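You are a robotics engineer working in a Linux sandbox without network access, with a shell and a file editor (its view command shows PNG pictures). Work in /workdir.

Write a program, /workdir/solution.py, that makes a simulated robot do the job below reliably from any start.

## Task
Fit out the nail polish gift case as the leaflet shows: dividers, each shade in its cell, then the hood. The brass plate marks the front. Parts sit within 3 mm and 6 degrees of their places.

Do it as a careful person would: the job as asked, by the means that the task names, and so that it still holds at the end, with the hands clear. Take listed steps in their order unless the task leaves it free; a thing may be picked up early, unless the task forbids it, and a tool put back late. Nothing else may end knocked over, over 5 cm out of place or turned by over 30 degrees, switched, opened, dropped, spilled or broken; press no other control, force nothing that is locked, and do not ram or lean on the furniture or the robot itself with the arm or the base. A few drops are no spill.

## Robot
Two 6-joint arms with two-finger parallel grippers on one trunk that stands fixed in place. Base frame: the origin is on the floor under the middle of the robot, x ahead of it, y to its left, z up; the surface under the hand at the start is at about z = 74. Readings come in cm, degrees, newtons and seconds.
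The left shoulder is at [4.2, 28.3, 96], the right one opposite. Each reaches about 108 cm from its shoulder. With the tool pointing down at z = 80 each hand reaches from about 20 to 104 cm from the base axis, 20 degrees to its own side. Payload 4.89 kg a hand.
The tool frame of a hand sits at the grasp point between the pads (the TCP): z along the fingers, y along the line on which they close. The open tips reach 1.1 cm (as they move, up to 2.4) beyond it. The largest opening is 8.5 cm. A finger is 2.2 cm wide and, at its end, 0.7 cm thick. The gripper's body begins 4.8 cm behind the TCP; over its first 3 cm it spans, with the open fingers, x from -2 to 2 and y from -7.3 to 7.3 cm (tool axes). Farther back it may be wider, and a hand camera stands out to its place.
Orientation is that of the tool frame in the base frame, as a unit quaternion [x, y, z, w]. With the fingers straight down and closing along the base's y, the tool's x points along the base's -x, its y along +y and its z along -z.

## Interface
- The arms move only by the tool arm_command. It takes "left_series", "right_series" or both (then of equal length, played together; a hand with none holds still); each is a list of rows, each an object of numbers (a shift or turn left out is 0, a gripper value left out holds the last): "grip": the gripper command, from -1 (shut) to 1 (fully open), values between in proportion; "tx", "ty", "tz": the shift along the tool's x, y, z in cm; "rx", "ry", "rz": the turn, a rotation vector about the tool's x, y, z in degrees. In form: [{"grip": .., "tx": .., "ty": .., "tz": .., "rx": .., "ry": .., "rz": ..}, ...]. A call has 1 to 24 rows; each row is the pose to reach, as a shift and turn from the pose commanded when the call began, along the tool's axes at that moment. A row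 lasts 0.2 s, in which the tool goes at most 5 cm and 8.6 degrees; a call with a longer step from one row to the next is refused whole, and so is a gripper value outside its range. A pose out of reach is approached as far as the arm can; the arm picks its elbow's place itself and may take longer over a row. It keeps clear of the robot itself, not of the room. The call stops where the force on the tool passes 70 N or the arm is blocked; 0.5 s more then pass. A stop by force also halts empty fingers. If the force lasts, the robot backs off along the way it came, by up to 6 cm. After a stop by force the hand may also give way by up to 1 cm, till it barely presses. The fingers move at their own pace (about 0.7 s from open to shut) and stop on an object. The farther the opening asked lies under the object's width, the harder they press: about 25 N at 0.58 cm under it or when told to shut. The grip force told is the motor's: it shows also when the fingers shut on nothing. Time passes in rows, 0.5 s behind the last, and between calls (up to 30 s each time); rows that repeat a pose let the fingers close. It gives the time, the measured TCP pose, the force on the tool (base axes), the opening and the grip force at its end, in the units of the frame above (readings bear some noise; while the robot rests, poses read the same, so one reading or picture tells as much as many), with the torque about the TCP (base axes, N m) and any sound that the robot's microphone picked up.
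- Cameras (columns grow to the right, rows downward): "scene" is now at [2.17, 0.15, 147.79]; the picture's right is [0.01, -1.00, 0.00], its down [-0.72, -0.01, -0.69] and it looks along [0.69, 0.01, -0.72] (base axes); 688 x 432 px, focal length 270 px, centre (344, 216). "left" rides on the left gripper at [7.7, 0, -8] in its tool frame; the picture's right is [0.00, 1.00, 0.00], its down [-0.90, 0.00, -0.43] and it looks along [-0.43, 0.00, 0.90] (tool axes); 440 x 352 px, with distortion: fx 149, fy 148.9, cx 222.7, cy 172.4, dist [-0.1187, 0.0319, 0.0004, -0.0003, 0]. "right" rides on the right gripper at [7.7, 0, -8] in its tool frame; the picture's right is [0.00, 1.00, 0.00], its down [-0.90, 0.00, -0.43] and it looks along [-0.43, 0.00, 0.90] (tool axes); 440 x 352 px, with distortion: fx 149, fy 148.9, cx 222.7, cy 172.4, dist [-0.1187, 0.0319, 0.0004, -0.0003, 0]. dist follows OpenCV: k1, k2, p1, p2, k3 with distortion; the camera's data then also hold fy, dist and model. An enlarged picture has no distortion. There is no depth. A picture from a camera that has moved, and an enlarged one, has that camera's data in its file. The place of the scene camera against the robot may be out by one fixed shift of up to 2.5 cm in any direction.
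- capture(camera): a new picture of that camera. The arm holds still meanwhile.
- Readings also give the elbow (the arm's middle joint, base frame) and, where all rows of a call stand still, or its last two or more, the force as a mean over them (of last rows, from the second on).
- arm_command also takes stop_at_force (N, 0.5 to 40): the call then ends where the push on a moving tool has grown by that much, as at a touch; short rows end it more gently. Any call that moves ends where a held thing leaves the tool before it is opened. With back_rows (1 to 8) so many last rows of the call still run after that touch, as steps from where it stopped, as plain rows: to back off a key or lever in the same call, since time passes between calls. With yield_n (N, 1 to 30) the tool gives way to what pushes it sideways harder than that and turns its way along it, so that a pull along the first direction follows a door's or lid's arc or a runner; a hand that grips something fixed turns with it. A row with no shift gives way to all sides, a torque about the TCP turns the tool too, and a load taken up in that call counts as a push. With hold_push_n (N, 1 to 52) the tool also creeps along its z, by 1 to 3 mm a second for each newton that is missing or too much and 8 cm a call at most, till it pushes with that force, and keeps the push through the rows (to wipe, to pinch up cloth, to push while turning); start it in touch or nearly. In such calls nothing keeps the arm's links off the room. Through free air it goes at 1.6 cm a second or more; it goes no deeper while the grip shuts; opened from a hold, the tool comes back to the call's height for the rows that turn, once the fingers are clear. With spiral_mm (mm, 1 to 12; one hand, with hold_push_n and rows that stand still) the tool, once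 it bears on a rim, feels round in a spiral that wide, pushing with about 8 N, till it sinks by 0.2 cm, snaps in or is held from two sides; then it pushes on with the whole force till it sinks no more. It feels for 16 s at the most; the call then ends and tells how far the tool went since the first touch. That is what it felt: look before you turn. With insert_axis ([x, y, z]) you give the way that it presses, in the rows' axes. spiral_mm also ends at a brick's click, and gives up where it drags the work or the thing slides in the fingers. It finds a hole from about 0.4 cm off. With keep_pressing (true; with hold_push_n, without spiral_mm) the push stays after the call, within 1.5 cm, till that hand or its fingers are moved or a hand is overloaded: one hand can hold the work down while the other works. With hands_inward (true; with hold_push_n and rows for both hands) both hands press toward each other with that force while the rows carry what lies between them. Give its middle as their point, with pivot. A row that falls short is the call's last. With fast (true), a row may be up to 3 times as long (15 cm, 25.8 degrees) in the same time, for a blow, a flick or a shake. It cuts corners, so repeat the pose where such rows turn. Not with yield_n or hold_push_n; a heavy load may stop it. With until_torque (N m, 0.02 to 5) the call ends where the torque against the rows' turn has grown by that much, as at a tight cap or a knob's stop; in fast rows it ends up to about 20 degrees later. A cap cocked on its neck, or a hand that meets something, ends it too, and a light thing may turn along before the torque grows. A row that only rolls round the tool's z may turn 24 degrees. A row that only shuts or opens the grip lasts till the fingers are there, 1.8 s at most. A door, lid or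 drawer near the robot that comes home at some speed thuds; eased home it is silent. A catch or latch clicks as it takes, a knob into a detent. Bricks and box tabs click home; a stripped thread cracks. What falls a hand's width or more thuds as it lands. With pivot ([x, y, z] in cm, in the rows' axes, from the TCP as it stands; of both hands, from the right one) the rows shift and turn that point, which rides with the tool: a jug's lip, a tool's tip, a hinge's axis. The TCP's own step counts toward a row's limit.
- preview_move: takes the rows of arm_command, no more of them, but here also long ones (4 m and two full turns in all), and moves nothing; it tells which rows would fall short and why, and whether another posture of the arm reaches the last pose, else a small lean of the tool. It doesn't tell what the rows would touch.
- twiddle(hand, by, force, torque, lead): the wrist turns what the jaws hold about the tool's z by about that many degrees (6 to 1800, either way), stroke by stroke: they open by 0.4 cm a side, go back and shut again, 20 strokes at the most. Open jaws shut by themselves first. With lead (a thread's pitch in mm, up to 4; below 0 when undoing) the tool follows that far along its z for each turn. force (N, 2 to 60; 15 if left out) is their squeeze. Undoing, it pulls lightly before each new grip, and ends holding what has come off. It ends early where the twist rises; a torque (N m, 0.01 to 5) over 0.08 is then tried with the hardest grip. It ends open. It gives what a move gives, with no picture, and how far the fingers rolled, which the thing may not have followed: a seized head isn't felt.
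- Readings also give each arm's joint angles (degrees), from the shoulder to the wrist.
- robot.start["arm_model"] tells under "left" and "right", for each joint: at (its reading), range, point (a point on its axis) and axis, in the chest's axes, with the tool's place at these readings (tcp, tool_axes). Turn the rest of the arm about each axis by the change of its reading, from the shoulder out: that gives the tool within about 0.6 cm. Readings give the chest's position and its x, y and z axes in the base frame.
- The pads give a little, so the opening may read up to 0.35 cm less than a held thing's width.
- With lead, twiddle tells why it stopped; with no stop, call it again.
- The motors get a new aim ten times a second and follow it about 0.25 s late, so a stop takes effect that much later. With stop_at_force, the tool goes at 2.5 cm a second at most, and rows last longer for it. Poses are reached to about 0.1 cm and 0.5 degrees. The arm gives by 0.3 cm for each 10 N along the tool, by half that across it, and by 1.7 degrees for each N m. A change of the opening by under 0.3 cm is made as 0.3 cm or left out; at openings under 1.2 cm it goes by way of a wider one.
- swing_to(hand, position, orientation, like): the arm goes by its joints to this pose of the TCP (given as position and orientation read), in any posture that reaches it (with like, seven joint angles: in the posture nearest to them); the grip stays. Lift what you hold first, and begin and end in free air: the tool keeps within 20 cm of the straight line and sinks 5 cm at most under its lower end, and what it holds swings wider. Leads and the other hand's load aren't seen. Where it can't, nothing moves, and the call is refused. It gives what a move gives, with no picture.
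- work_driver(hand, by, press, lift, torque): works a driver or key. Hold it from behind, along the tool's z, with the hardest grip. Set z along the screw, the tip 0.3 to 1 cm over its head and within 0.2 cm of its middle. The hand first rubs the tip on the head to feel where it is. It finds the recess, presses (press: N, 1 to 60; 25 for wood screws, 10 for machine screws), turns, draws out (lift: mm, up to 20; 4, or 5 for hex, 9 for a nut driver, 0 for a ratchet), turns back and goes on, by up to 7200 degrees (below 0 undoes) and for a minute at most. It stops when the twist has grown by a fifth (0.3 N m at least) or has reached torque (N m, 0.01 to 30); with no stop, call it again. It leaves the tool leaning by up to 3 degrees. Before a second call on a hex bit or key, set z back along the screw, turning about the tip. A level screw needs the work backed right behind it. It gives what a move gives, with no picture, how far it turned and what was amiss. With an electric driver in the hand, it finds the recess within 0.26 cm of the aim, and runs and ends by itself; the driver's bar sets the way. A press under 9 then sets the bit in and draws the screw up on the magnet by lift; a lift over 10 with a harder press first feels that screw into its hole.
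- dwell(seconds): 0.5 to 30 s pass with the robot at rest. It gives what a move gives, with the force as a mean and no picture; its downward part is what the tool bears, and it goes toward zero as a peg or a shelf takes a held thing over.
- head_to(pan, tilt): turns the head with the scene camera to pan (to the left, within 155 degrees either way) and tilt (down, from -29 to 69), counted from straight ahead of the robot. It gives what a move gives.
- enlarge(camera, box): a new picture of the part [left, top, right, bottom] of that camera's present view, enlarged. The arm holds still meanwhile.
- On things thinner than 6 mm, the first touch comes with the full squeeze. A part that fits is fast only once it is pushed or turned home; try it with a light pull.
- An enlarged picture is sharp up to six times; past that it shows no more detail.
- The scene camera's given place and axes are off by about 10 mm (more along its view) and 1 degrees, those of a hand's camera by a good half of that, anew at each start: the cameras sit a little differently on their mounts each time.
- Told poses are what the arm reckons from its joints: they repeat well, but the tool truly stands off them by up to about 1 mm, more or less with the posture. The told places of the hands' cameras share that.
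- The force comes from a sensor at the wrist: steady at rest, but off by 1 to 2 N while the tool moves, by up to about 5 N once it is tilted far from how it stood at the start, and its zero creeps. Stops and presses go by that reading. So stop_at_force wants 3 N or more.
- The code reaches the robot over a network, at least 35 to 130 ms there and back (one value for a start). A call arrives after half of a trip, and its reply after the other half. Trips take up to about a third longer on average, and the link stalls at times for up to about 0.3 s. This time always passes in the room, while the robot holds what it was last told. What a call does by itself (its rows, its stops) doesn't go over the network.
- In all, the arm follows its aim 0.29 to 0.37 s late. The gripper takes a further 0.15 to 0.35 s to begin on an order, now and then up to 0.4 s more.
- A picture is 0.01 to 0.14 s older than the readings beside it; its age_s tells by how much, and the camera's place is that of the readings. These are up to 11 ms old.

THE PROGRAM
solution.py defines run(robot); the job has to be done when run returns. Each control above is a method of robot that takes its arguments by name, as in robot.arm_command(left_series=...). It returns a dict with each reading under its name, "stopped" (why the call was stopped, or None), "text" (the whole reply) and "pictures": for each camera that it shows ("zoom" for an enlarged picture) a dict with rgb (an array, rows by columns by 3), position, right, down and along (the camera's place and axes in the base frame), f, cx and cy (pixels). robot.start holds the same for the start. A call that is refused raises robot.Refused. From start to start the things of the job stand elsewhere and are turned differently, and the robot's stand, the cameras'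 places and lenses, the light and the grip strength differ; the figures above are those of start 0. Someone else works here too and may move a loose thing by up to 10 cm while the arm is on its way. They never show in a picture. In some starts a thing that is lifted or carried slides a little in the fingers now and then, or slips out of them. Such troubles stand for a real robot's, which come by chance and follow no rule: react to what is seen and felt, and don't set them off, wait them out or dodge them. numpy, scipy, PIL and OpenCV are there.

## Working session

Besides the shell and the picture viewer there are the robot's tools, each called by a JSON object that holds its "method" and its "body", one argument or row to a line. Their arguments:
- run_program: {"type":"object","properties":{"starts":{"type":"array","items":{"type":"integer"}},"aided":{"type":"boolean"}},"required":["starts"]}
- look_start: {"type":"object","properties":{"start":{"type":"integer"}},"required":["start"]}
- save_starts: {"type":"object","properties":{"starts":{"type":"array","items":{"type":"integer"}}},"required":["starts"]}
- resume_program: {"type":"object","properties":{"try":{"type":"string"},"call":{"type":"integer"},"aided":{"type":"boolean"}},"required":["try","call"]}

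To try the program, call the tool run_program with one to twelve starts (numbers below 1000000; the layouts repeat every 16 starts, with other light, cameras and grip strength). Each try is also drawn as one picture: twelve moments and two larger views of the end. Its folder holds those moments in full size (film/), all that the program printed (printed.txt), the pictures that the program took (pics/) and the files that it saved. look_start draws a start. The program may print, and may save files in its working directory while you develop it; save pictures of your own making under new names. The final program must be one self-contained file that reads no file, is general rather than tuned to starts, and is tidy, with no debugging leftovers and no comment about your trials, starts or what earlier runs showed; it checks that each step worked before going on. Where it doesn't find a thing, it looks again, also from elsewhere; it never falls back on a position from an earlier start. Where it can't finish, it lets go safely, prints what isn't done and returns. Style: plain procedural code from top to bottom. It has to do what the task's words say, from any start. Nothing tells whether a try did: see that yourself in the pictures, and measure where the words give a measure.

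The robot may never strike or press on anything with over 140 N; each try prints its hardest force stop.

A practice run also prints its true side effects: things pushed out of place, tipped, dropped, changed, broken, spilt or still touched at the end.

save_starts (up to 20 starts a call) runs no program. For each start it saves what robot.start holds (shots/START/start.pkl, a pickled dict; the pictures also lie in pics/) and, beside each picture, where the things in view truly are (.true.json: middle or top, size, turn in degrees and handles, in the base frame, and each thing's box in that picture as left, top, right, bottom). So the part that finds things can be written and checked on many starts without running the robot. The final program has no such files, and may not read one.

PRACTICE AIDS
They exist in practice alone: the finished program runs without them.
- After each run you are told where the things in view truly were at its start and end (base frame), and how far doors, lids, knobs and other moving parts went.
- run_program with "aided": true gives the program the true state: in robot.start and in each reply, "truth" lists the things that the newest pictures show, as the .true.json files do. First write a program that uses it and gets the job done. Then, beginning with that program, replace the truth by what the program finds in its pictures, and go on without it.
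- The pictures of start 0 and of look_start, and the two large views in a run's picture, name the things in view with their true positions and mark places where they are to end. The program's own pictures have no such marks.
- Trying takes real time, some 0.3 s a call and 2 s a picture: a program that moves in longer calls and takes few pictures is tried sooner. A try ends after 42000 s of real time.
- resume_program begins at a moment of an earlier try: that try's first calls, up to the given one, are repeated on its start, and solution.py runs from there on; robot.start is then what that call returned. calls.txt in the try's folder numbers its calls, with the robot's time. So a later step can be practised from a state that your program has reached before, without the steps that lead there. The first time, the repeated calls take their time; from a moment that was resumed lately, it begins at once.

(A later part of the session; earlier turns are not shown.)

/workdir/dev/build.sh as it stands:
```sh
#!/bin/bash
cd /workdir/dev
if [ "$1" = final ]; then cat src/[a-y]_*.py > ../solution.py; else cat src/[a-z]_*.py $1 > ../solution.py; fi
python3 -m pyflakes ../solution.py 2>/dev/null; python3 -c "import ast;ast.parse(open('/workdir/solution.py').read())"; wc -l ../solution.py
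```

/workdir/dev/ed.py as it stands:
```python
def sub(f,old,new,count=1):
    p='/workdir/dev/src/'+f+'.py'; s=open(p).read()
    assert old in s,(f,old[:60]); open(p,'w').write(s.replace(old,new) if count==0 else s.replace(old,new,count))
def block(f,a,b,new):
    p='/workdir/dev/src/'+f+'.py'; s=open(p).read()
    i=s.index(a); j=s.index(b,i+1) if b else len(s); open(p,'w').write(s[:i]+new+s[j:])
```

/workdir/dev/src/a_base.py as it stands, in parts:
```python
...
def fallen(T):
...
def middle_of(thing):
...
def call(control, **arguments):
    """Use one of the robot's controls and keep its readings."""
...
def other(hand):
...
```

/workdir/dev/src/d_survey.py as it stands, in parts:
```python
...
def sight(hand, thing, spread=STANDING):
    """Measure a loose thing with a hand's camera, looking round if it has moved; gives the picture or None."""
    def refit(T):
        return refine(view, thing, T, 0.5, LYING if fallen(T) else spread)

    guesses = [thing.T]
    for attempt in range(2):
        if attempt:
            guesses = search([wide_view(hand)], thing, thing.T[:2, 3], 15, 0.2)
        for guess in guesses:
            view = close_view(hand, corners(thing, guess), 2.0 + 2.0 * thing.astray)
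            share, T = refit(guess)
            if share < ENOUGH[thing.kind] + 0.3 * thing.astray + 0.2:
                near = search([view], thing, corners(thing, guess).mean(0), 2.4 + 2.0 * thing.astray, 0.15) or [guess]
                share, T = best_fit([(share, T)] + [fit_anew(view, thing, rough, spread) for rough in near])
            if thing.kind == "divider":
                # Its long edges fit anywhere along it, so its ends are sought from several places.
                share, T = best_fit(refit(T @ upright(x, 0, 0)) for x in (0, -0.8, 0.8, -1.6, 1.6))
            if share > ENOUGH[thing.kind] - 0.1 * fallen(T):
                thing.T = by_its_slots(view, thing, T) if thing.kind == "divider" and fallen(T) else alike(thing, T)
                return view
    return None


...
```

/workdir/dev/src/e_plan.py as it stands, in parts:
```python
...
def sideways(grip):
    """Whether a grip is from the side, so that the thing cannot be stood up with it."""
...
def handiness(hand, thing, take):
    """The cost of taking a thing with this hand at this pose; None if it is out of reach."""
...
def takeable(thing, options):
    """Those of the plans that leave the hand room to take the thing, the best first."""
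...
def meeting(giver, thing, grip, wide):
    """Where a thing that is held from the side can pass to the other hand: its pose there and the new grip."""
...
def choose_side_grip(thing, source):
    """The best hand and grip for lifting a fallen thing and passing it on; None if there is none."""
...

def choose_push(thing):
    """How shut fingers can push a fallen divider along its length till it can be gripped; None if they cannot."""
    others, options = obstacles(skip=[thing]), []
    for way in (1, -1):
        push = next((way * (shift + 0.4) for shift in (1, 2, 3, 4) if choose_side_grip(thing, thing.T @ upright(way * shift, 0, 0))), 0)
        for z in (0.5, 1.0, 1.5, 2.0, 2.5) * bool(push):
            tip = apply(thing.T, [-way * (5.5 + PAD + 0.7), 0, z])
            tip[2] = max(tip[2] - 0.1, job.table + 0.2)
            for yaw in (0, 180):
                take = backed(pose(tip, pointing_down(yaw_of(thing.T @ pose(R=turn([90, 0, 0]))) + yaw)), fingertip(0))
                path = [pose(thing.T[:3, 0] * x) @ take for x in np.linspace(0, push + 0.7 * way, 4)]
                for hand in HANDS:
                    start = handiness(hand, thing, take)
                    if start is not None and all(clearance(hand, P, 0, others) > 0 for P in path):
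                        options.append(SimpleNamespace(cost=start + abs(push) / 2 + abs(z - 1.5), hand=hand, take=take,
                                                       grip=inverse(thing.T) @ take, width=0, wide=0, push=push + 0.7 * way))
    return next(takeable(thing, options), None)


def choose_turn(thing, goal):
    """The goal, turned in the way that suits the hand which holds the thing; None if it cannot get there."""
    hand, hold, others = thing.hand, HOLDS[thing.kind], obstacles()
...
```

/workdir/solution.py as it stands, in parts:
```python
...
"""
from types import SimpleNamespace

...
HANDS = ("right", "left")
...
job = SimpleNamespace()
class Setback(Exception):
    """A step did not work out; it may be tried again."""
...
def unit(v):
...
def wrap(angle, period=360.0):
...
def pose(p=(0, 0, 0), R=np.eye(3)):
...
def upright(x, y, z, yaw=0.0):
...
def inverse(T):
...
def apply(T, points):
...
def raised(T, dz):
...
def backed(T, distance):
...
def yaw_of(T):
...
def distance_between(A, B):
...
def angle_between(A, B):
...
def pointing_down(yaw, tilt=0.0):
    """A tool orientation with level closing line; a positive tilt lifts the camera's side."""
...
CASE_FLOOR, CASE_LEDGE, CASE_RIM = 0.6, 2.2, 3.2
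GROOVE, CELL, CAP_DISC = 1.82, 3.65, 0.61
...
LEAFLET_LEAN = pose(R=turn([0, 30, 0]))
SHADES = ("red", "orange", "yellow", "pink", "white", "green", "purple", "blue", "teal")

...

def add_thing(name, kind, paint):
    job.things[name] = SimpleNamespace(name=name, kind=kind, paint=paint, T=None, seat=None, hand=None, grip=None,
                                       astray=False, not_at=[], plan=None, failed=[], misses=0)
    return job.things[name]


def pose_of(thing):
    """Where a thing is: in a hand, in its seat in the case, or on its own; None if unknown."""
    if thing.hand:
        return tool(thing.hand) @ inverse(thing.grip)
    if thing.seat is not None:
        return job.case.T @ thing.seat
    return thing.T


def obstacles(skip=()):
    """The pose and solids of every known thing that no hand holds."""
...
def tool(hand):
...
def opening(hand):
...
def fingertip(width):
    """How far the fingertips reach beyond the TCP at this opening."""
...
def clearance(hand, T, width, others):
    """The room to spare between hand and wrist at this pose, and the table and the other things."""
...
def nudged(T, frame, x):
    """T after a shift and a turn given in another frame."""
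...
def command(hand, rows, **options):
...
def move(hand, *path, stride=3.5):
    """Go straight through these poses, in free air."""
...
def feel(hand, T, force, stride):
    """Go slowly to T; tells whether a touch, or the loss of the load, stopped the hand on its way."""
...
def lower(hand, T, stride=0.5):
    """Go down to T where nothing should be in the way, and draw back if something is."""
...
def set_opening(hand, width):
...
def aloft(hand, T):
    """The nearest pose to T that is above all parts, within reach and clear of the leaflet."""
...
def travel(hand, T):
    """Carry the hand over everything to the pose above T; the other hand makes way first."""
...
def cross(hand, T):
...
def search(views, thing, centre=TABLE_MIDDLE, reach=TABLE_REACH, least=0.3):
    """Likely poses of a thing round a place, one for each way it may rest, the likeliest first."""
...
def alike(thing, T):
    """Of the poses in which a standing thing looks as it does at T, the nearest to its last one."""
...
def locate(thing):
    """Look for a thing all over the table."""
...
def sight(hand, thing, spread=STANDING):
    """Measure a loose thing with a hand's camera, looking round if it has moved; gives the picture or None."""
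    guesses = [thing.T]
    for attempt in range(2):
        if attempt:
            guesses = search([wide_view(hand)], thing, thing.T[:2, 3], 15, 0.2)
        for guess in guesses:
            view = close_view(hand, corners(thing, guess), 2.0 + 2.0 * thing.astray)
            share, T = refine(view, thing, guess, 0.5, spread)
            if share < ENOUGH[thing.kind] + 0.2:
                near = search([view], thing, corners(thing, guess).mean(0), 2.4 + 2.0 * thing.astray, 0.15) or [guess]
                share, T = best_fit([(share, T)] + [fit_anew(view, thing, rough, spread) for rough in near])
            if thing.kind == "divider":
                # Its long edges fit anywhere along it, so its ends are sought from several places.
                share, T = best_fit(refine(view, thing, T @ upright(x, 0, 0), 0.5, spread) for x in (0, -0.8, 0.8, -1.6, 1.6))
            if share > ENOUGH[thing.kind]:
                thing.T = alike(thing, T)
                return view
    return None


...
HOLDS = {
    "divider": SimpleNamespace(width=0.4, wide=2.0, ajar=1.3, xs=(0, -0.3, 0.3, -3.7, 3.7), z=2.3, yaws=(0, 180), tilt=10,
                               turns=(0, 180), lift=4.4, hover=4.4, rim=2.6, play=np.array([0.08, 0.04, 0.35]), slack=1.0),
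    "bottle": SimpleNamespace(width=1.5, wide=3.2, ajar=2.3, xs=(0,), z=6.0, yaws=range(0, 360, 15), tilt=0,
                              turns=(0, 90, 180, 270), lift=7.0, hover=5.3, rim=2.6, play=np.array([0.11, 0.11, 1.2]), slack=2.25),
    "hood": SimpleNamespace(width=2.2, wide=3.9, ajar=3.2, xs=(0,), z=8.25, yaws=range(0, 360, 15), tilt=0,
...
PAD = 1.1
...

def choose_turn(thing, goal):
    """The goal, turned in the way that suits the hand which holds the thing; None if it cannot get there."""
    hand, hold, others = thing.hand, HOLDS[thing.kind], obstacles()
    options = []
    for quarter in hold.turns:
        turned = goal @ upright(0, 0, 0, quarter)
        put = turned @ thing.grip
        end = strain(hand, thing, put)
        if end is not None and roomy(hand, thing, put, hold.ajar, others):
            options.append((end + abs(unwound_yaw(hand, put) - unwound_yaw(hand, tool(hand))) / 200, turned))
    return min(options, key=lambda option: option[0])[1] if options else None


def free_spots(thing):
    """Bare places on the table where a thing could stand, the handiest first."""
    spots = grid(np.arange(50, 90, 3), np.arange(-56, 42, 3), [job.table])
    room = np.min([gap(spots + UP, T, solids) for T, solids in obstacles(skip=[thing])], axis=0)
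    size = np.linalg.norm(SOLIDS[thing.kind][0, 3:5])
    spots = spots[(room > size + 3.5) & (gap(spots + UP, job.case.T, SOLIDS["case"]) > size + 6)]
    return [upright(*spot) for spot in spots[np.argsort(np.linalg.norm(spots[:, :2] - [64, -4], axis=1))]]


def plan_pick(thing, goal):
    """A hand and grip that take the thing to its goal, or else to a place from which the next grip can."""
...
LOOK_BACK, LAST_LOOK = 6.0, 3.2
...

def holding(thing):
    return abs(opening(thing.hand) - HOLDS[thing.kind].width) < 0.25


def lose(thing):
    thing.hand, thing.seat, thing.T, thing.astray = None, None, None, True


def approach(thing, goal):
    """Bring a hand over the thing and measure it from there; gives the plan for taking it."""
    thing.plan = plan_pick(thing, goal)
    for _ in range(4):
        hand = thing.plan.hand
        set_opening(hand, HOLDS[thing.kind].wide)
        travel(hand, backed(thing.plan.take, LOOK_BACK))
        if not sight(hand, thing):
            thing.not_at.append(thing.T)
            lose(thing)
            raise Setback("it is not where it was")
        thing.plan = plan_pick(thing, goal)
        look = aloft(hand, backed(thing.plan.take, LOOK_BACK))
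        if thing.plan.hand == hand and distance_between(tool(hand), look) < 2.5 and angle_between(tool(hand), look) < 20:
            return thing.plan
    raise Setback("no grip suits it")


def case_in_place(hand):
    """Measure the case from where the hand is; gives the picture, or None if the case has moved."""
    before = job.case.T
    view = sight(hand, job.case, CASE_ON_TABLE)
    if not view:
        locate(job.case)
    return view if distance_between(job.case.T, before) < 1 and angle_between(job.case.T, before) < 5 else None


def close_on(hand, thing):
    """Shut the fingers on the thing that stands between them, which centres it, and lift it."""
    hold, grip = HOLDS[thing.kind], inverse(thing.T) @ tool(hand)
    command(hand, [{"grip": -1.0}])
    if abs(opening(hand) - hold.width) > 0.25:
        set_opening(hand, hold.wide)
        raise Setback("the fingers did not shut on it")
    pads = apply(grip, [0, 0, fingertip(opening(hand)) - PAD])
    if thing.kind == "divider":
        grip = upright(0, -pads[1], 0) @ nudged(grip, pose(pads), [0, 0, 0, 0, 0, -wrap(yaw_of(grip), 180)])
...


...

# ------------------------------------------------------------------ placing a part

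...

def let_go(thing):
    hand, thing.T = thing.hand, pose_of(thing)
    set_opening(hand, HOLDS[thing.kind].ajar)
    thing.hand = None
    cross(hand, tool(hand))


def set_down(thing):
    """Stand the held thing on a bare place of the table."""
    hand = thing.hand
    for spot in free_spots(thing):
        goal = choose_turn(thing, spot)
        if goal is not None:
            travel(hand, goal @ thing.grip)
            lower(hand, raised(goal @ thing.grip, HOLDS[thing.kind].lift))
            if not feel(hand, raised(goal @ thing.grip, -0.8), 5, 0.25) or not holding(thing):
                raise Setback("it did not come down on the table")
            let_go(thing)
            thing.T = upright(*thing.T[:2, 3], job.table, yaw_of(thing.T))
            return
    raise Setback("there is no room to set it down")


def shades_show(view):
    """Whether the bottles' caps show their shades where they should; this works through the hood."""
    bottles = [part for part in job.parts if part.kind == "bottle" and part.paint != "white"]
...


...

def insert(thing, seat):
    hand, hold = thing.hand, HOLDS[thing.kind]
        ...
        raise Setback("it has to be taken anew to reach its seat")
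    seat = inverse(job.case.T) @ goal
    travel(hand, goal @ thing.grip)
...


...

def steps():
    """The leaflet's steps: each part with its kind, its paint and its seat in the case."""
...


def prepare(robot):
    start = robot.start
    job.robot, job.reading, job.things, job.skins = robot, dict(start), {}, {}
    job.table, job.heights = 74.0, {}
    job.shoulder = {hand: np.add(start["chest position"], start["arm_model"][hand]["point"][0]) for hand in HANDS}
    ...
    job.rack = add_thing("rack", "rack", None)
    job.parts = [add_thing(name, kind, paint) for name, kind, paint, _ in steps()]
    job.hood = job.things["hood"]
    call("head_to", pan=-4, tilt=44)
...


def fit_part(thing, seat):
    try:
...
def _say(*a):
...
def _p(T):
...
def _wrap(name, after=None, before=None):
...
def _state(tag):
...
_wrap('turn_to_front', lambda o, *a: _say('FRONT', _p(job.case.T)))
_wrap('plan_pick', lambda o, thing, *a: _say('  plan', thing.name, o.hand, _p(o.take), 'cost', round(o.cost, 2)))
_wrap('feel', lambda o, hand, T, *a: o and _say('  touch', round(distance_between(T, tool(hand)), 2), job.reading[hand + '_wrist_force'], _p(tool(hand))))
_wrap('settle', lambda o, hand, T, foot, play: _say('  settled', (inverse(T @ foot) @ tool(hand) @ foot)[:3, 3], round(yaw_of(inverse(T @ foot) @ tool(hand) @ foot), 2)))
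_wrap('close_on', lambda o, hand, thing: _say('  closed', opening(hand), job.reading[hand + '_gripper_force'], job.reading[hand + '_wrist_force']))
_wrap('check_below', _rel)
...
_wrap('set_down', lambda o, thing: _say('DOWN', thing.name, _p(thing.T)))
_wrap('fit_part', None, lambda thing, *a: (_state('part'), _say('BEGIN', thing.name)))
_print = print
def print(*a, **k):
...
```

```bash
cd /workdir/dev && cat > e.py <<'E'
from ed import *
block('e_plan', 'def choose_push', 'def choose_turn', '''def choose_push(thing):
    """How shut fingers can push a fallen divider along its length till it can be gripped; None if they cannot."""
    others, options = obstacles(skip=[thing]), []
    for way in (1, -1):
        ahead = unit(way * thing.T[:3, 0] * [1, 1, 0])
        shift = next((shift for shift in (1, 2, 3, 4) if choose_side_grip(thing, pose(shift * ahead) @ thing.T)), None)
        for z, height, yaw in [] if shift is None else product((0.5, 1.5, 2.5), (0.2, 0.8, 1.5), (0, 180)):
            end = apply(thing.T, [-way * 5.5, 0, z])
            tip = np.r_[(end - (PAD + 0.7) * ahead)[:2], job.table + height]
            take = backed(pose(tip, pointing_down(np.degrees(np.arctan2(ahead[1], ahead[0])) + yaw)), fingertip(0))
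            push = (shift + 1.1) * ahead
            for hand in HANDS:
                start = handiness(hand, thing, take)
                if start is not None and end[2] + 0.1 > tip[2] and all(
                        clearance(hand, pose(share * push) @ take, 0, others) > 0 for share in (0.3, 0.6, 1)):
                    options.append(SimpleNamespace(cost=start + shift / 2 + abs(z - 1.5) / 2 + 4 * (tip[2] - end[2]), hand=hand,
                                                   grip=inverse(thing.T) @ take, take=take, width=0, wide=0, push=push))
    return next(takeable(thing, options), None)


''')
sub('e_plan', 'push=0)', 'push=None)', 0)
sub('e_plan', '''    return [upright(*spot) for spot in spots[np.argsort''', '''    for T in job.blocked:
        spots = spots[np.linalg.norm(spots - T[:3, 3], axis=1) > 6]
    return [upright(*spot) for spot in spots[np.argsort''')
sub('a_base', 'from types import', 'from itertools import product\nfrom types import')
block('a_base', 'def add_thing', 'def pose_of', '''def add_thing(name, kind, paint, home=None):
    """A new record of a thing; its home is its place in the case as the leaflet shows it."""
    job.things[name] = SimpleNamespace(name=name, kind=kind, paint=paint, home=home, T=None, seat=None, hand=None, grip=None,
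                                       astray=False, not_at=[], plan=None, failed=[], misses=0)
    return job.things[name]


''')
sub('d_survey', '''        if attempt:
            guesses = search(''', '''        if attempt:
            thing.astray = True
            guesses = search(''')
sub('d_survey', '''else alike(thing, T)
                return view''', '''else alike(thing, T)
                thing.astray = fallen(T)
                return view''')

block('f_job', 'def holding', 'def case_in_place', '''def holding(thing):
    return opening(thing.hand) > 0.2


def approach(thing):
    """Bring a hand over the thing and measure it from there; gives the plan for taking it."""
    thing.plan = plan_pick(thing, job.case.T @ thing.home)
    for _ in range(4):
        hand = thing.plan.hand
        set_opening(hand, thing.plan.wide)
        travel(hand, backed(thing.plan.take, LOOK_BACK))
        if not sight(hand, thing):
            thing.not_at.append(thing.T)
            thing.T = None
            raise Setback("it is not where it was")
        thing.plan = plan_pick(thing, job.case.T @ thing.home)
        look = aloft(hand, backed(thing.plan.take, LOOK_BACK))
        if thing.plan.hand == hand and distance_between(tool(hand), look) < 2.5 and angle_between(tool(hand), look) < 20:
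            set_opening(hand, thing.plan.wide)
            return thing.plan
    raise Setback("no grip suits it")


''')
block('f_job', 'def close_on', '# ------------------------------------------------------------------ placing', '''def close_on(hand, thing, width, wide):
    """Shut the fingers on the thing that stands between them, which centres it; gives the grip."""
    grip = inverse(pose_of(thing)) @ tool(hand)
    command(hand, [{"grip": -1.0}])
    if abs(opening(hand) - width) > 0.2 + 0.06 * width:
        set_opening(hand, wide)
        raise Setback("the fingers did not shut on it")
    pads = apply(grip, [0, 0, fingertip(opening(hand)) - PAD])
    if thing.kind == "divider" and not sideways(grip):
        return upright(0, -pads[1], 0) @ nudged(grip, pose(pads), [0, 0, 0, 0, 0, -wrap(yaw_of(grip), 180)])
    return pose((middle_of(thing) - pads) @ grip[:3, 1] * grip[:3, 1]) @ grip


def push_clear(thing, plan):
    lower(plan.hand, plan.take, 0.3)
    blocked = feel(plan.hand, pose(plan.push) @ plan.take, 4, 0.3)
    pushed = tool(plan.hand)[:3, 3] - plan.take[:3, 3]
    thing.T = pose(pushed - min(0.7, np.linalg.norm(pushed)) * unit(plan.push)) @ thing.T
    move(plan.hand, pose(-0.5 * unit(plan.push)) @ tool(plan.hand))
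    if blocked:
        raise Setback("it cannot be pushed clear")


def pick(thing):
    """Lift a part; one that has fallen where the fingers have no room is only pushed clear."""
    plan = approach(thing)
    hand = plan.hand
    if thing is job.hood and distance_between(plan.put @ inverse(plan.grip), job.case.T @ thing.home) < 1:
        # The hood's glass will veil the case, so the case is measured now, from where the hand will be.
        travel(hand, raised(plan.put, HOLDS["hood"].hover))
        if not case_in_place(hand):
            raise Setback("the case has moved")
        travel(hand, backed(plan.take, LOOK_BACK))
    lower(hand, backed(plan.take, LAST_LOOK))
    take = sight(hand, thing) and thing.T @ plan.grip
    if take is None or distance_between(take, plan.take) > 0.6 + 0.4 * fallen(thing.T) or angle_between(take, plan.take) > 20:
        raise Setback("it has moved")
    if plan.push is not None:
        push_clear(thing, plan)
        return
    move(hand, backed(take, LAST_LOOK - 0.3))
    if not fallen(thing.T):
        lower(hand, take, 0.4)
    elif feel(hand, backed(take, -0.7), 4, 0.2):
        # The tips are on the table, and they reach further out as they shut.
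        move(hand, raised(tool(hand), 0.2))
    thing.hand, thing.grip = hand, close_on(hand, thing, plan.width, plan.wide)
    move(hand, raised(tool(hand), 1.0), raised(tool(hand), HOLDS[thing.kind].lift), stride=1.5)


def hand_over(thing):
    """Pass a thing that is held from the side to the other hand, which takes it by its top."""
    giver, taker, hold = thing.hand, other(thing.hand), HOLDS[thing.kind]
    wide = opening(giver) + 1.4
    place = meeting(giver, thing, thing.grip, wide)
    if not place:
        raise Setback("the hands cannot meet to pass it on")
    T, grip = place
    travel(giver, T @ thing.grip)
    set_opening(taker, hold.wide)
    job.parked[taker] = False
    cross(taker, backed(T @ grip, 8))
    if not holding(thing):
        raise Setback("it has slipped out of the fingers")
    lower(taker, pose_of(thing) @ grip, 0.4)
    try:
        thing.hand, thing.grip = taker, close_on(taker, thing, hold.width, hold.wide)
        set_opening(giver, wide)
    finally:
        move(other(thing.hand), backed(tool(other(thing.hand)), 8), stride=1.5)


''')
block('f_job', 'def let_go', 'def shades_show', '''def let_go(thing):
    hand, hold, thing.T = thing.hand, HOLDS[thing.kind], pose_of(thing)
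    set_opening(hand, opening(hand) + hold.ajar - hold.width)
    thing.hand = None
    cross(hand, tool(hand))


def set_down(thing):
    """Stand the held thing on a bare place of the table, or else put it back where it was taken."""
    hand = thing.hand
    goals = [] if sideways(thing.grip) else (choose_turn(thing, spot) for spot in free_spots(thing))
    goal = next((goal for goal in goals if goal is not None), thing.T)
    job.blocked.append(goal)
    travel(hand, goal @ thing.grip)
    lower(hand, raised(goal @ thing.grip, HOLDS[thing.kind].lift))
    if not feel(hand, raised(goal @ thing.grip, -1.5), 5, 0.25) or not holding(thing):
        raise Setback("it did not come down on the table")
    if (pose_of(thing) - goal)[2, 3] > HOLDS[thing.kind].slack + 0.8:
        raise Setback("something is in the way where it was to stand")
    job.blocked.pop()
    let_go(thing)
    thing.T = goal


''')
block('f_job', 'def insert', '    seat = inverse(job.case.T) @ goal', '''def insert(thing):
    """Put the held part into its seat; if this grip cannot bring it there, set it down to be taken anew."""
    hand, hold = thing.hand, HOLDS[thing.kind]
    goal = choose_turn(thing, job.case.T @ thing.home)
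    if goal is None:
        set_down(thing)
        return
''')
block('f_job', 'def steps', 'def prepare', '''def leaflet_steps():
    """The leaflet's steps, each with the parts that go in during it."""
    return [
        [add_thing(side + " pink divider", "divider", "rose", upright(0, y, CASE_FLOOR))
         for side, y in (("back", GROOVE), ("front", -GROOVE))],
        [add_thing(side + " cream divider", "divider", "cream", upright(x, 0, CASE_FLOOR, 90))
         for side, x in (("left", -GROOVE), ("right", GROOVE))],
        [add_thing(SHADES[row][column] + " polish", "bottle", SHADES[row][column], upright(CELL * (column - 1), CELL * (1 - row), CASE_FLOOR))
         for row in range(3) for column in (2, 1, 0)],
        [add_thing("hood", "hood", "brass", upright(0, 0, CASE_LEDGE))],
    ]


''')
sub('a_base', 'SHADES = ("red", "orange", "yellow", "pink", "white", "green", "purple", "blue", "teal")', '''# The cells' shades, from the back row to the front one and from left to right.
SHADES = (("red", "orange", "yellow"), ("pink", "white", "green"), ("purple", "blue", "teal"))''')
sub('f_job', '''    job.parts = [add_thing(name, kind, paint) for name, kind, paint, _ in steps()]
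''', '''    job.steps = leaflet_steps()
    job.parts = [part for step in job.steps for part in step]
''')
sub('f_job', 'job.table, job.heights = 74.0, {}', 'job.table, job.heights, job.blocked = 74.0, {}, []')
block('f_job', 'def fit_part', None, '''def attempt(what, step, *arguments):
    """Try a step once; tells whether it worked, and notes a part that has left the fingers."""
    try:
        step(*arguments)
        return True
    except Setback as setback:
        print(f"{what}: {setback}")
    for part in job.parts:
        if part.hand and not holding(part):
            part.hand, part.astray = None, True
    return False


def persist(what, tries, step, *arguments):
    return any(attempt(what, step, *arguments) for _ in range(tries))


def advance(thing):
    """Take a part one stage nearer to its seat."""
    if thing.hand and sideways(thing.grip):
        hand_over(thing)
        set_down(thing)
    elif thing.hand:
        insert(thing)
    elif thing.T is None:
        locate(thing)
    else:
        pick(thing)


def fit_part(thing):
    """Work on a part until it is in its seat or has given trouble several times, and leave the hands free."""
    setbacks = 0
    for _ in range(16):
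        if thing.seat is not None or setbacks == 4:
            break
        if not attempt(thing.name, advance, thing):
            setbacks += 1
            thing.failed += [thing.plan] if thing.plan else []
            thing.plan = None
    for _ in range(4):
        if thing.hand:
            attempt(thing.name, set_down, thing)


def do_step(parts):
    """Fit the parts of one step; one that gives trouble is tried again after the others. Tells whether all are in."""
    for part in parts * 3:
        fit_part(part)
        if part.hand:
            return False
    return all(part.seat is not None for part in parts)


def run(robot):
    prepare(robot)
    if persist("looking over the table", 4, get_bearings):
        for parts in job.steps:
            if not do_step(parts):
                break
    for hand in HANDS:
        if not job.parked[hand]:
            persist("drawing back", 3, park, hand)
    left = [part.name for part in job.parts if part.seat is None]
    print("Not done: " + ", ".join(left) if left else "The gift case is fitted out.")
''')
sub('z_dev', "_wrap('close_on', lambda o, hand, thing:", "_wrap('meeting', lambda o, *a: None)\n_wrap('hand_over', lambda o, thing: _say('PASSED', thing.name, _p(pose_of(thing)), [job.reading[h + '_wrist_force'] for h in HANDS]))\n_wrap('close_on', lambda o, hand, thing, *a:")
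sub('z_dev', "_wrap('fit_part', None, lambda thing, *a: (_state('part'), _say('BEGIN', thing.name)))", "_wrap('advance', None, lambda thing, *a: (_state('part'), _say('BEGIN', thing.name, thing.hand)))")
sub('z_dev', "'cost', round(o.cost, 2)))", "'cost', round(o.cost, 2), 'w', round(o.width, 2), 'push', o.push))")
E
python3 e.py && ./build.sh && grep -n "lose(\|SHADES" ../solution.py
```

```text
1711 ../solution.py
121:SHADES = (("red", "orange", "yellow"), ("pink", "white", "green"), ("purple", "blue", "teal"))
1530:        [add_thing(SHADES[row][column] + " polish", "bottle", SHADES[row][column], upright(CELL * (column - 1), CELL * (1 - row), CASE_FLOOR))
```

{"method": "run_program", "body": {
  "starts": [19,28,29],
  "aided": true
}}

```text
start 19: the program ran to its end; ended at 24 s after 15 calls; force stops 0; side effects: none; picture: runs/014_start19/film.png
truly, at the start (base frame, cm): gift case middle [77.5, -15.5, 75.6], turned 172.0 degrees; pink divider middle [70.5, -32.0, 76.1], turned -90.0 degrees; pink divider middle [74.5, -32.0, 76.1], turned -90.0 degrees; cream divider middle [78.5, -32.0, 76.1], turned -90.0 degrees; cream divider middle [82.5, -32.0, 76.1], turned -90.0 degrees; red polish bottle middle [79.3, 0.8, 77.7], turned -103.0 degrees; orange polish bottle middle [67.9, 6.7, 77.7], turned 50.0 degrees; yellow polish bottle middle [74.7, 9.5, 77.7], turned 167.0 degrees; pink polish bottle middle [59.8, 7.0, 77.7], turned 144.0 degrees; white polish bottle middle [93.3, -23.8, 77.7], turned -118.0 degrees; green polish bottle middle [61.4, -12.8, 77.7], turned 150.0 degrees; purple polish bottle middle [67.6, 0.5, 77.7], turned -17.0 degrees; blue polish bottle middle [83.2, 17.2, 77.7], turned -129.0 degrees;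 teal polish bottle middle [102.1, 4.6, 77.7], turned -72.0 degrees; clear hood middle [84.6, -51.1, 78.4], turned -66.0 degrees
truly, at the end (base frame, cm): gift case middle [77.5, -15.5, 75.6], turned 172.0 degrees; pink divider middle [70.5, -32.0, 76.1], turned -90.0 degrees; pink divider middle [74.5, -32.0, 76.1], turned -90.0 degrees; cream divider middle [78.5, -32.0, 76.1], turned -90.0 degrees; cream divider middle [82.5, -32.0, 76.1], turned -90.0 degrees; red polish bottle middle [79.3, 0.8, 77.7], turned -103.0 degrees; orange polish bottle middle [67.9, 6.7, 77.7], turned 50.0 degrees; yellow polish bottle middle [74.7, 9.5, 77.7], turned 167.0 degrees; pink polish bottle middle [59.8, 7.0, 77.7], turned 144.0 degrees; white polish bottle middle [93.3, -23.8, 77.7], turned -118.0 degrees; green polish bottle middle [61.4, -12.8, 77.7], turned 150.0 degrees; purple polish bottle middle [67.6, 0.5, 77.7], turned -17.0 degrees; blue polish bottle middle [83.2, 17.2, 77.7], turned -129.0 degrees; teal polish bottle middle [102.1, 4.6, 77.7], turned -72.0 degrees; clear hood middle [84.6, -51.1, 78.4], turned -66.0 degrees; leaflet middle [109.5, -20.4, 87.3], turned -93.0 degrees
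Traceback (most recent call last):
  File "solution.py", line 1710, in run
    try: _run(_R(robot))
         ~~~~^^^^^^^^^^^
  File "solution.py", line 1610, in run
    if persist("looking over the table", 4, get_bearings):
       ~~~~~~~^^^^^^^^^^^^^^^^^^^^^^^^^^^^^^^^^^^^^^^^^^^
  File "solution.py", line 1568, in persist
    return any(attempt(what, step, *arguments) for _ in range(tries))
  File "solution.py", line 1568, in <genexpr>
    return any(attempt(what, step, *arguments) for _ in range(tries))
               ~~~~~~~^^^^^^^^^^^^^^^^^^^^^^^^
  File "solution.py", line 1557, in attempt
    step(*arguments)
    ~~~~^^^^^^^^^^^^
  File "solution.py", line 1093, in get_bearings
    close_ups = study_case("right") + study_case("left")
                ~~~~~~~~~~^^^^^^^^^
  File "solution.py", line 1041, in study_case
    view = sight(hand, job.case, ANY_POSE)
  File "solution.py", line 1668, in g
    o = f(*a, **k)
  File "solution.py", line 975, in sight
    near = search([view], thing, corners(thing, guess).mean(0), 2.4 + 2.0 * thing.astray, 0.15) or [guess]
           ~~~~~~^^^^^^^^^^^^^^^^^^^^^^^^^^^^^^^^^^^^^^^^^^^^^^^^^^^^^^^^^^^^^^^^^^^^^^^^^^^^^^
  File "solution.py", line 869, in search
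    for stance in [thing.kind] + ["fallen " + thing.kind] * thing.astray:
                                 ~~~~~~~~~~~~~~~~~~~~~~~~~^~~~~~~~~~~~~~
TypeError: can't multiply sequence by non-int of type 'numpy.bool'

start 28: the program ran to its end; ended at 19 s after 13 calls; force stops 0; side effects: none; picture: runs/014_start28/film.png
truly, at the start (base frame, cm): gift case middle [68.8, -13.0, 75.6], turned -42.0 degrees; pink divider middle [80.5, -32.0, 76.1], turned -90.0 degrees; pink divider middle [84.5, -32.0, 76.1], turned -90.0 degrees; cream divider middle [88.5, -32.0, 76.1], turned -90.0 degrees; cream divider middle [92.5, -32.0, 76.1], turned -90.0 degrees; red polish bottle middle [96.4, -9.1, 77.7], turned 115.0 degrees; orange polish bottle middle [80.2, 13.8, 77.7], turned -121.0 degrees; yellow polish bottle middle [96.9, -18.5, 77.7], turned -113.0 degrees; pink polish bottle middle [91.0, 9.5, 77.7], turned 158.0 degrees; white polish bottle middle [87.5, -3.4, 77.7], turned -24.0 degrees; green polish bottle middle [73.9, -28.5, 77.7], turned 25.0 degrees; purple polish bottle middle [103.6, 2.4, 77.7], turned 99.0 degrees; blue polish bottle middle [83.6, -21.5, 77.7], turned -102.0 degrees; teal polish bottle middle [85.3, 19.5, 77.7], turned -100.0 degrees; clear hood middle [85.7, -49.4, 78.4], turned -52.0 degrees
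truly, at the end (base frame, cm): gift case middle [68.8, -13.0, 75.6], turned -42.0 degrees; pink divider middle [80.5, -32.0, 76.1], turned -90.0 degrees; pink divider middle [84.5, -32.0, 76.1], turned -90.0 degrees; cream divider middle [88.5, -32.0, 76.1], turned -90.0 degrees; cream divider middle [92.5, -32.0, 76.1], turned -90.0 degrees; red polish bottle middle [96.4, -9.1, 77.7], turned 115.0 degrees; orange polish bottle middle [80.2, 13.8, 77.7], turned -121.0 degrees; yellow polish bottle middle [96.9, -18.5, 77.7], turned -113.0 degrees; pink polish bottle middle [91.0, 9.5, 77.7], turned 158.0 degrees; white polish bottle middle [87.5, -3.4, 77.7], turned -24.0 degrees; green polish bottle middle [73.9, -28.5, 77.7], turned 25.0 degrees; purple polish bottle middle [103.6, 2.4, 77.7], turned 99.0 degrees; blue polish bottle middle [83.6, -21.5, 77.7], turned -102.0 degrees; teal polish bottle middle [85.3, 19.5, 77.7], turned -100.0 degrees; clear hood middle [85.7, -49.4, 78.4], turned -52.0 degrees
Traceback (most recent call last):
  File "solution.py", line 1710, in run
    try: _run(_R(robot))
         ~~~~^^^^^^^^^^^
  File "solution.py", line 1610, in run
    if persist("looking over the table", 4, get_bearings):
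       ~~~~~~~^^^^^^^^^^^^^^^^^^^^^^^^^^^^^^^^^^^^^^^^^^^
  File "solution.py", line 1568, in persist
    return any(attempt(what, step, *arguments) for _ in range(tries))
  File "solution.py", line 1568, in <genexpr>
    return any(attempt(what, step, *arguments) for _ in range(tries))
               ~~~~~~~^^^^^^^^^^^^^^^^^^^^^^^^
  File "solution.py", line 1557, in attempt
    step(*arguments)
    ~~~~^^^^^^^^^^^^
  File "solution.py", line 1093, in get_bearings
    close_ups = study_case("right") + study_case("left")
                ~~~~~~~~~~^^^^^^^^^
  File "solution.py", line 1041, in study_case
    view = sight(hand, job.case, ANY_POSE)
  File "solution.py", line 1668, in g
    o = f(*a, **k)
  File "solution.py", line 975, in sight
    near = search([view], thing, corners(thing, guess).mean(0), 2.4 + 2.0 * thing.astray, 0.15) or [guess]
           ~~~~~~^^^^^^^^^^^^^^^^^^^^^^^^^^^^^^^^^^^^^^^^^^^^^^^^^^^^^^^^^^^^^^^^^^^^^^^^^^^^^^
  File "solution.py", line 869, in search
    for stance in [thing.kind] + ["fallen " + thing.kind] * thing.astray:
                                 ~~~~~~~~~~~~~~~~~~~~~~~~~^~~~~~~~~~~~~~
TypeError: can't multiply sequence by non-int of type 'numpy.bool'

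start 29: the program ran to its end; ended at 19 s after 14 calls; force stops 0; side effects: none; picture: runs/014_start29/film.png
truly, at the start (base frame, cm): gift case middle [91.6, -10.1, 75.6], turned -12.0 degrees; pink divider middle [75.5, -27.0, 76.1], turned -90.0 degrees; pink divider middle [79.5, -27.0, 76.1], turned -90.0 degrees; cream divider middle [83.5, -27.0, 76.1], turned -90.0 degrees; cream divider middle [87.5, -27.0, 76.1], turned -90.0 degrees; red polish bottle middle [63.5, -11.6, 77.7], turned 28.0 degrees; orange polish bottle middle [86.2, 9.0, 77.7], turned 0.0 degrees; yellow polish bottle middle [91.6, 13.5, 77.7], turned -77.0 degrees; pink polish bottle middle [94.4, 3.3, 77.7], turned -169.0 degrees; white polish bottle middle [59.2, -0.8, 77.7], turned -32.0 degrees; green polish bottle middle [75.4, 10.7, 77.7], turned -24.0 degrees; purple polish bottle middle [77.9, -1.3, 77.7], turned -27.0 degrees; blue polish bottle middle [94.3, -21.7, 77.7], turned -97.0 degrees; teal polish bottle middle [73.9, -14.8, 77.7], turned 66.0 degrees; clear hood middle [68.3, -53.3, 78.4], turned 117.0 degrees
truly, at the end (base frame, cm): gift case middle [91.6, -10.1, 75.6], turned -12.0 degrees; pink divider middle [75.5, -27.0, 76.1], turned -90.0 degrees; pink divider middle [79.5, -27.0, 76.1], turned -90.0 degrees; cream divider middle [83.5, -27.0, 76.1], turned -90.0 degrees; cream divider middle [87.5, -27.0, 76.1], turned -90.0 degrees; red polish bottle middle [63.5, -11.6, 77.7], turned 28.0 degrees; orange polish bottle middle [86.2, 9.0, 77.7], turned 0.0 degrees; yellow polish bottle middle [91.6, 13.5, 77.7], turned -77.0 degrees; pink polish bottle middle [94.4, 3.3, 77.7], turned -169.0 degrees; white polish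 bottle middle [59.2, -0.8, 77.7], turned -32.0 degrees; green polish bottle middle [75.4, 10.7, 77.7], turned -24.0 degrees; purple polish bottle middle [77.9, -1.3, 77.7], turned -27.0 degrees; blue polish bottle middle [94.3, -21.7, 77.7], turned -97.0 degrees; teal polish bottle middle [73.9, -14.8, 77.7], turned 66.0 degrees; clear hood middle [68.3, -53.3, 78.4], turned 117.0 degrees; leaflet middle [111.8, -4.5, 87.3], turned -94.0 degrees
Traceback (most recent call last):
  File "solution.py", line 1710, in run
    try: _run(_R(robot))
         ~~~~^^^^^^^^^^^
  File "solution.py", line 1610, in run
    if persist("looking over the table", 4, get_bearings):
       ~~~~~~~^^^^^^^^^^^^^^^^^^^^^^^^^^^^^^^^^^^^^^^^^^^
  File "solution.py", line 1568, in persist
    return any(attempt(what, step, *arguments) for _ in range(tries))
  File "solution.py", line 1568, in <genexpr>
    return any(attempt(what, step, *arguments) for _ in range(tries))
               ~~~~~~~^^^^^^^^^^^^^^^^^^^^^^^^
  File "solution.py", line 1557, in attempt
    step(*arguments)
    ~~~~^^^^^^^^^^^^
  File "solution.py", line 1093, in get_bearings
    close_ups = study_case("right") + study_case("left")
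                ~~~~~~~~~~^^^^^^^^^
  File "solution.py", line 1041, in study_case
    view = sight(hand, job.case, ANY_POSE)
  File "solution.py", line 1668, in g
    o = f(*a, **k)
  File "solution.py", line 975, in sight
    near = search([view], thing, corners(thing, guess).mean(0), 2.4 + 2.0 * thing.astray, 0.15) or [guess]
           ~~~~~~^^^^^^^^^^^^^^^^^^^^^^^^^^^^^^^^^^^^^^^^^^^^^^^^^^^^^^^^^^^^^^^^^^^^^^^^^^^^^^
  File "solution.py", line 869, in search
    for stance in [thing.kind] + ["fallen " + thing.kind] * thing.astray:
                                 ~~~~~~~~~~~~~~~~~~~~~~~~~^~~~~~~~~~~~~~
TypeError: can't multiply sequence by non-int of type 'numpy.bool'
```

```bash
cd /workdir/dev && python3 -c "
from ed import *
sub('a_base','    return T[2, 2] < 0.9','    return bool(T[2, 2] < 0.9)')
sub('z_dev','print(traceback.format_exc())','print(traceback.format_exc()[-700:])')
" && ./build.sh
```

```text
1711 ../solution.py
```

{"method": "run_program", "body": {
  "starts": [19],
  "aided": true
}}

```text
start 19: the program ran to its end; ended at 696 s after 392 calls; force stops 0; side effects: none; picture: runs/015_start19/film.png
truly, at the start (base frame, cm): gift case middle [77.5, -15.5, 75.6], turned 172.0 degrees; pink divider middle [70.5, -32.0, 76.1], turned -90.0 degrees; pink divider middle [74.5, -32.0, 76.1], turned -90.0 degrees; cream divider middle [78.5, -32.0, 76.1], turned -90.0 degrees; cream divider middle [82.5, -32.0, 76.1], turned -90.0 degrees; red polish bottle middle [79.3, 0.8, 77.7], turned -103.0 degrees; orange polish bottle middle [67.9, 6.7, 77.7], turned 50.0 degrees; yellow polish bottle middle [74.7, 9.5, 77.7], turned 167.0 degrees; pink polish bottle middle [59.8, 7.0, 77.7], turned 144.0 degrees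; white polish bottle middle [93.3, -23.8, 77.7], turned -118.0 degrees; green polish bottle middle [61.4, -12.8, 77.7], turned 150.0 degrees; purple polish bottle middle [67.6, 0.5, 77.7], turned -17.0 degrees; blue polish bottle middle [83.2, 17.2, 77.7], turned -129.0 degrees; teal polish bottle middle [102.1, 4.6, 77.7], turned -72.0 degrees; clear hood middle [84.6, -51.1, 78.4], turned -66.0 degrees
truly, at the end (base frame, cm): gift case middle [77.6, -15.5, 75.6], turned 172.0 degrees; pink divider middle [77.3, -17.3, 76.1], turned -8.0 degrees; pink divider middle [77.8, -13.6, 76.1], turned -8.0 degrees; cream divider middle [79.3, -15.7, 76.1], turned -98.0 degrees; cream divider middle [75.8, -15.2, 76.1], turned -98.0 degrees; red polish bottle middle [80.7, -19.5, 78.3], turned -96.0 degrees; orange polish bottle middle [77.0, -19.0, 78.3], turned 83.0 degrees; yellow polish bottle middle [73.4, -18.6, 78.3], turned 172.0 degrees; pink polish bottle middle [81.1, -16.0, 78.3], turned 168.0 degrees; white polish bottle middle [77.5, -15.4, 78.3], turned -98.0 degrees; green polish bottle middle [73.9, -14.8, 78.3], turned 172.0 degrees; purple polish bottle middle [81.7, -12.4, 78.3], turned -8.0 degrees; blue polish bottle middle [78.1, -11.9, 78.3], turned -98.0 degrees; teal polish bottle middle [74.4, -11.4, 78.3], turned -98.0 degrees; clear hood middle [77.5, -15.5, 80.6], turned -98.0 degrees
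right cream divider: the right hand was stopped: stopped in row 5 (right hand): the held thing left the tool; the commanded pose is now the measured one
The gift case is fitted out.
```

```bash
cd /workdir/runs/015_start19 && sed -n '/left the tool/,$p' dev.txt | grep -vE "refine|scan|TRUE held|settled" | head -48 | cut -c1-190
```

```text
[137 t235]    STOP arm_command stopped in row 5 (right hand): the held thing left the tool; the commanded pose is now the measured  [[-0.3, 0.2, -1.1]]
[137 t236] PRINT right cream divider: the right hand was stopped: stopped in row 5 (right hand): the held thing left the tool; the commanded pose is now the measured one
[137 t236] BEGIN right cream divider None
[137 t236]   plan right cream divider right [ 82.5  -32.2   78.38] yaw -89.97 tilt 10.00 cost 1.04 w 0.4 push None
[140 t240]   sight right right cream divider True [ 82.49 -31.96  74.65] yaw 90.04 tilt 0.04
[140 t240]   plan right cream divider right [ 82.49 -32.19  78.39] yaw -89.96 tilt 10.00 cost 1.04 w 0.4 push None
[142 t243]   sight right right cream divider True [ 82.48 -32.02  74.66] yaw 89.96 tilt 0.04
[145 t248]   closed 0.4 35.8 [-0.6, -0.4, -0.1]
[146 t250] BEGIN right cream divider right
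[148 t252]   sight right case True [ 77.54 -15.44  74.06] yaw 171.74 tilt 0.09
[148 t252]   grip foot in tool [-0.49 -0.01  3.71] w 0.4
[148 t252]   REL divider right tool-frame -0.066 -0.003 0.014 tilt 10
[150 t256]   sight right case True [ 77.55 -15.45  74.06] yaw 171.77 tilt 0.11
[150 t256]   grip foot in tool [-0.49  0.01  3.71] w 0.4
[150 t256]   REL divider right tool-frame -0.057 0.073 0.008 tilt 10
[163 t276]    STOP arm_command stopped in row 15 (right hand): the force on the tool changed by as much as was asked; the commanded [[-1.7, -0.4, 1.2]]
[163 t280]   touch 0.76 [-1.7, -0.4, 1.2] [ 75.74 -15.37  78.38] yaw -98.22 tilt 10.33
[163 t280] HOME right cream divider [-0.   -0.03 -0.02]
[166 t282]    TRUE moved cream divider [ 75.8 -15.2  76.1] -98.0 0 from [ 79.4 -15.8  76.1]
[166 t282] SEAT right cream divider True
[166 t282] BEGIN yellow polish None
[166 t282]   plan yellow polish right [74.8   9.6  81.32] yaw -105.00 tilt 0.00 cost 0.14 w 1.5 push None
[169 t287]   sight right yellow polish True [74.67  9.58 74.04] yaw -12.46 tilt 0.02
[169 t287]   plan yellow polish right [74.67  9.57 81.34] yaw -102.46 tilt 0.02 cost 0.04 w 1.5 push None
[171 t289]   sight right yellow polish True [74.7   9.57 74.07] yaw -12.64 tilt 0.04
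[174 t294]   closed 1.51 39.9 [0.4, 0.8, 0.4]
[175 t297] BEGIN yellow polish right
[177 t300]   sight right case True [ 77.56 -15.42  74.04] yaw 171.70 tilt 0.12
[177 t300]   REL bottle right tool-frame -0.016 -0.051 0.023 tilt 0
[180 t304]   sight right case True [ 77.55 -15.42  74.07] yaw 171.73 tilt 0.12
[180 t304]   REL bottle right tool-frame -0.001 -0.07 0.064 tilt 1
[184 t314]    STOP arm_command stopped in row 15 (right hand): the force on the tool changed by as much as was asked; the commanded [[-1.0, 0.2, 1.2]]
[184 t317]   touch 0.88 [-1.0, 0.2, 1.2] [ 73.46 -18.58  81.94] yaw -98.51 tilt 0.77
[184 t317] HOME yellow polish [ 0.03 -0.03 -0.01]
[187 t320]    TRUE moved yellow polish bottle [ 73.4 -18.6  78.3] 172.0 0 from [74.7  9.5 77.7]
[187 t320] SEAT yellow polish True
[187 t320] BEGIN orange polish None
[187 t320]   plan orange polish right [68.    6.8  81.32] yaw -105.00 tilt 0.00 cost 0.1 w 1.5 push None
[190 t324]   sight right orange polish True [67.87  6.66 74.02] yaw -40.71 tilt 0.00
[190 t324]   plan orange polish right [67.87  6.66 81.32] yaw -100.71 tilt 0.00 cost 0.2 w 1.5 push None
[192 t327]   sight right orange polish True [67.88  6.67 74.02] yaw -40.52 tilt 0.01
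[195 t332]   closed 1.51 39.8 [-0.2, 0.5, 0.1]
[196 t335] BEGIN orange polish right
[198 t338]   sight right case True [ 77.55 -15.41  74.07] yaw 171.75 tilt 0.13
[198 t338]   REL bottle right tool-frame -0.09 -0.081 0.06 tilt 0
[201 t342]   sight right case True [ 77.55 -15.44  74.06] yaw 171.74 tilt 0.14
[201 t342]   REL bottle right tool-frame -0.043 -0.054 -0.208 tilt 0
[208 t356]    STOP arm_command stopped in row 13 (right hand): the force on the tool changed by as much as was asked; the commanded [[-1.1, 0.4, 1.5]]
```

```bash
cd /workdir/dev && cat > x_drop.py <<'E'

# ---- DEV INJECTION: drop parts on purpose
_rng = None
_done = set()
_pick0 = pick
def pick(thing):
    global _rng
    _pick0(thing)
    if _rng is None: _rng = np.random.default_rng(int(abs(job.case.T[0, 3]) * 1000))
    if not thing.hand or thing.name in _done or sideways(thing.grip) or not _WANT(thing): return
    _done.add(thing.name); h = thing.hand; P = pose_of(thing)
    if thing.kind == 'divider':
        x = [_rng.uniform(-1, 1), _rng.choice([-1, 1]) * _rng.uniform(0.3, 1.2), 0, _rng.uniform(-12, 12), 0, _rng.uniform(-6, 6)]
    elif thing.kind == 'bottle':
        a = _rng.uniform(0, 6.28); x = [0, 0, -3, 32 * np.cos(a), 32 * np.sin(a), 0]
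    else:
        x = _HOOD
    _say('INJECT', thing.name, np.array(x))
    try: move(h, nudged(tool(h), P, x), stride=1.5)
    except Setback: pass
    command(h, [{'grip': 0.0}]); call('dwell', seconds=1.0); move(h, raised(tool(h), 4)); command(h, [{'grip': -1.0}])
_WANT = lambda t: t.kind == 'divider' or t.paint in ('yellow', 'red', 'white')
_steps0 = leaflet_steps
def leaflet_steps():
    s = _steps0(); return s
_do0 = do_step
def do_step(parts):
    if parts[0].kind == 'bottle': _do0([p for p in parts if _WANT(p)]); return False
    return _do0(parts)
E
./build.sh x_drop.py; grep "settled" ../runs/015_start19/dev.txt | cut -c1-70 | tr '\n' ';'
```

```text
1740 ../solution.py
[69 t120]   settled [ 0.03  0.01 -0.03] 0.08;[93 t163]   settled [ 0.01 -0.02  0.04] -0.03;[122 t210]   settled [-0.04 -0.01 -0.  ] 0.03;[160 t270]   settled [-0.02 -0.01 -0.04] 0.07;[181 t306]   settled [-0.05 -0.   -0.03] 0.1;[205 t348]   settled [ 0.04 -0.   -0.04] -0.1;[225 t382]   settled [ 0.03  0.01 -0.04] 0.35;[245 t418]   settled [ 0.02  0.04 -0.02] 0.23;[265 t453]   settled [-0.03  0.03 -0.02] -0.29;[286 t491]   settled [-0.    0.03  0.03] 0.0;[312 t542]   settled [-0.02 -0.01  0.05] -0.03;[334 t582]   settled [-0.02  0.01 -0.05] 0.12;[358 t631]   settled [ 0.04 -0.03  0.03] 0.07;[385 t682]   settled [-0.02 -0.02 -0.02] -0.09;
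```

{"method": "run_program", "body": {
  "starts": [19],
  "aided": true
}}

```text
start 19: the program ran to its end; ended at 318 s after 166 calls; force stops 0; side effects: none; picture: runs/016_start19/film.png
truly, at the start (base frame, cm): gift case middle [77.5, -15.5, 75.6], turned 172.0 degrees; pink divider middle [70.5, -32.0, 76.1], turned -90.0 degrees; pink divider middle [74.5, -32.0, 76.1], turned -90.0 degrees; cream divider middle [78.5, -32.0, 76.1], turned -90.0 degrees; cream divider middle [82.5, -32.0, 76.1], turned -90.0 degrees; red polish bottle middle [79.3, 0.8, 77.7], turned -103.0 degrees; orange polish bottle middle [67.9, 6.7, 77.7], turned 50.0 degrees; yellow polish bottle middle [74.7, 9.5, 77.7], turned 167.0 degrees; pink polish bottle middle [59.8, 7.0, 77.7], turned 144.0 degrees; white polish bottle middle [93.3, -23.8, 77.7], turned -118.0 degrees; green polish bottle middle [61.4, -12.8, 77.7], turned 150.0 degrees; purple polish bottle middle [67.6, 0.5, 77.7], turned -17.0 degrees; blue polish bottle middle [83.2, 17.2, 77.7], turned -129.0 degrees; teal polish bottle middle [102.1, 4.6, 77.7], turned -72.0 degrees; clear hood middle [84.6, -51.1, 78.4], turned -66.0 degrees
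truly, at the end (base frame, cm): gift case middle [77.5, -15.5, 75.6], turned 172.0 degrees; pink divider middle [65.6, -32.3, 74.2], turned -102.0 degrees; pink divider middle [77.7, -13.7, 76.1], turned -8.0 degrees; cream divider middle [78.6, -32.1, 76.1], turned -90.0 degrees; cream divider middle [82.5, -32.0, 76.1], turned -90.0 degrees; red polish bottle middle [79.3, 0.8, 77.7], turned -103.0 degrees; orange polish bottle middle [67.9, 6.7, 77.7], turned 50.0 degrees; yellow polish bottle middle [74.7, 9.5, 77.7], turned 167.0 degrees; pink polish bottle middle [59.8, 7.0, 77.7], turned 144.0 degrees; white polish bottle middle [93.3, -23.8, 77.7], turned -118.0 degrees; green polish bottle middle [61.4, -12.8, 77.7], turned 150.0 degrees; purple polish bottle middle [67.6, 0.5, 77.7], turned -17.0 degrees; blue polish bottle middle [83.2, 17.2, 77.7], turned -129.0 degrees; teal polish bottle middle [102.1, 4.6, 77.7], turned -72.0 degrees; clear hood middle [83.2, -59.7, 78.4], turned -68.0 degrees
back pink divider: it has slipped out of the fingers
back pink divider: no hand can take it from where it is
back pink divider: no hand can take it from where it is
back pink divider: no hand can take it from where it is
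front pink divider: it has slipped out of the fingers
front pink divider: it has moved
front pink divider: it has moved
front pink divider: it has moved
back pink divider: no hand can take it from where it is
back pink divider: no hand can take it from where it is
back pink divider: no hand can take it from where it is
back pink divider: no hand can take it from where it is
back pink divider: no hand can take it from where it is
back pink divider: no hand can take it from where it is
back pink divider: no hand can take it from where it is
back pink divider: no hand can take it from where it is
Not done: back pink divider, left cream divider, right cream divider, yellow polish, orange polish, red polish, green polish, white polish, pink polish, teal polish, blue polish, purple polish, hood
```

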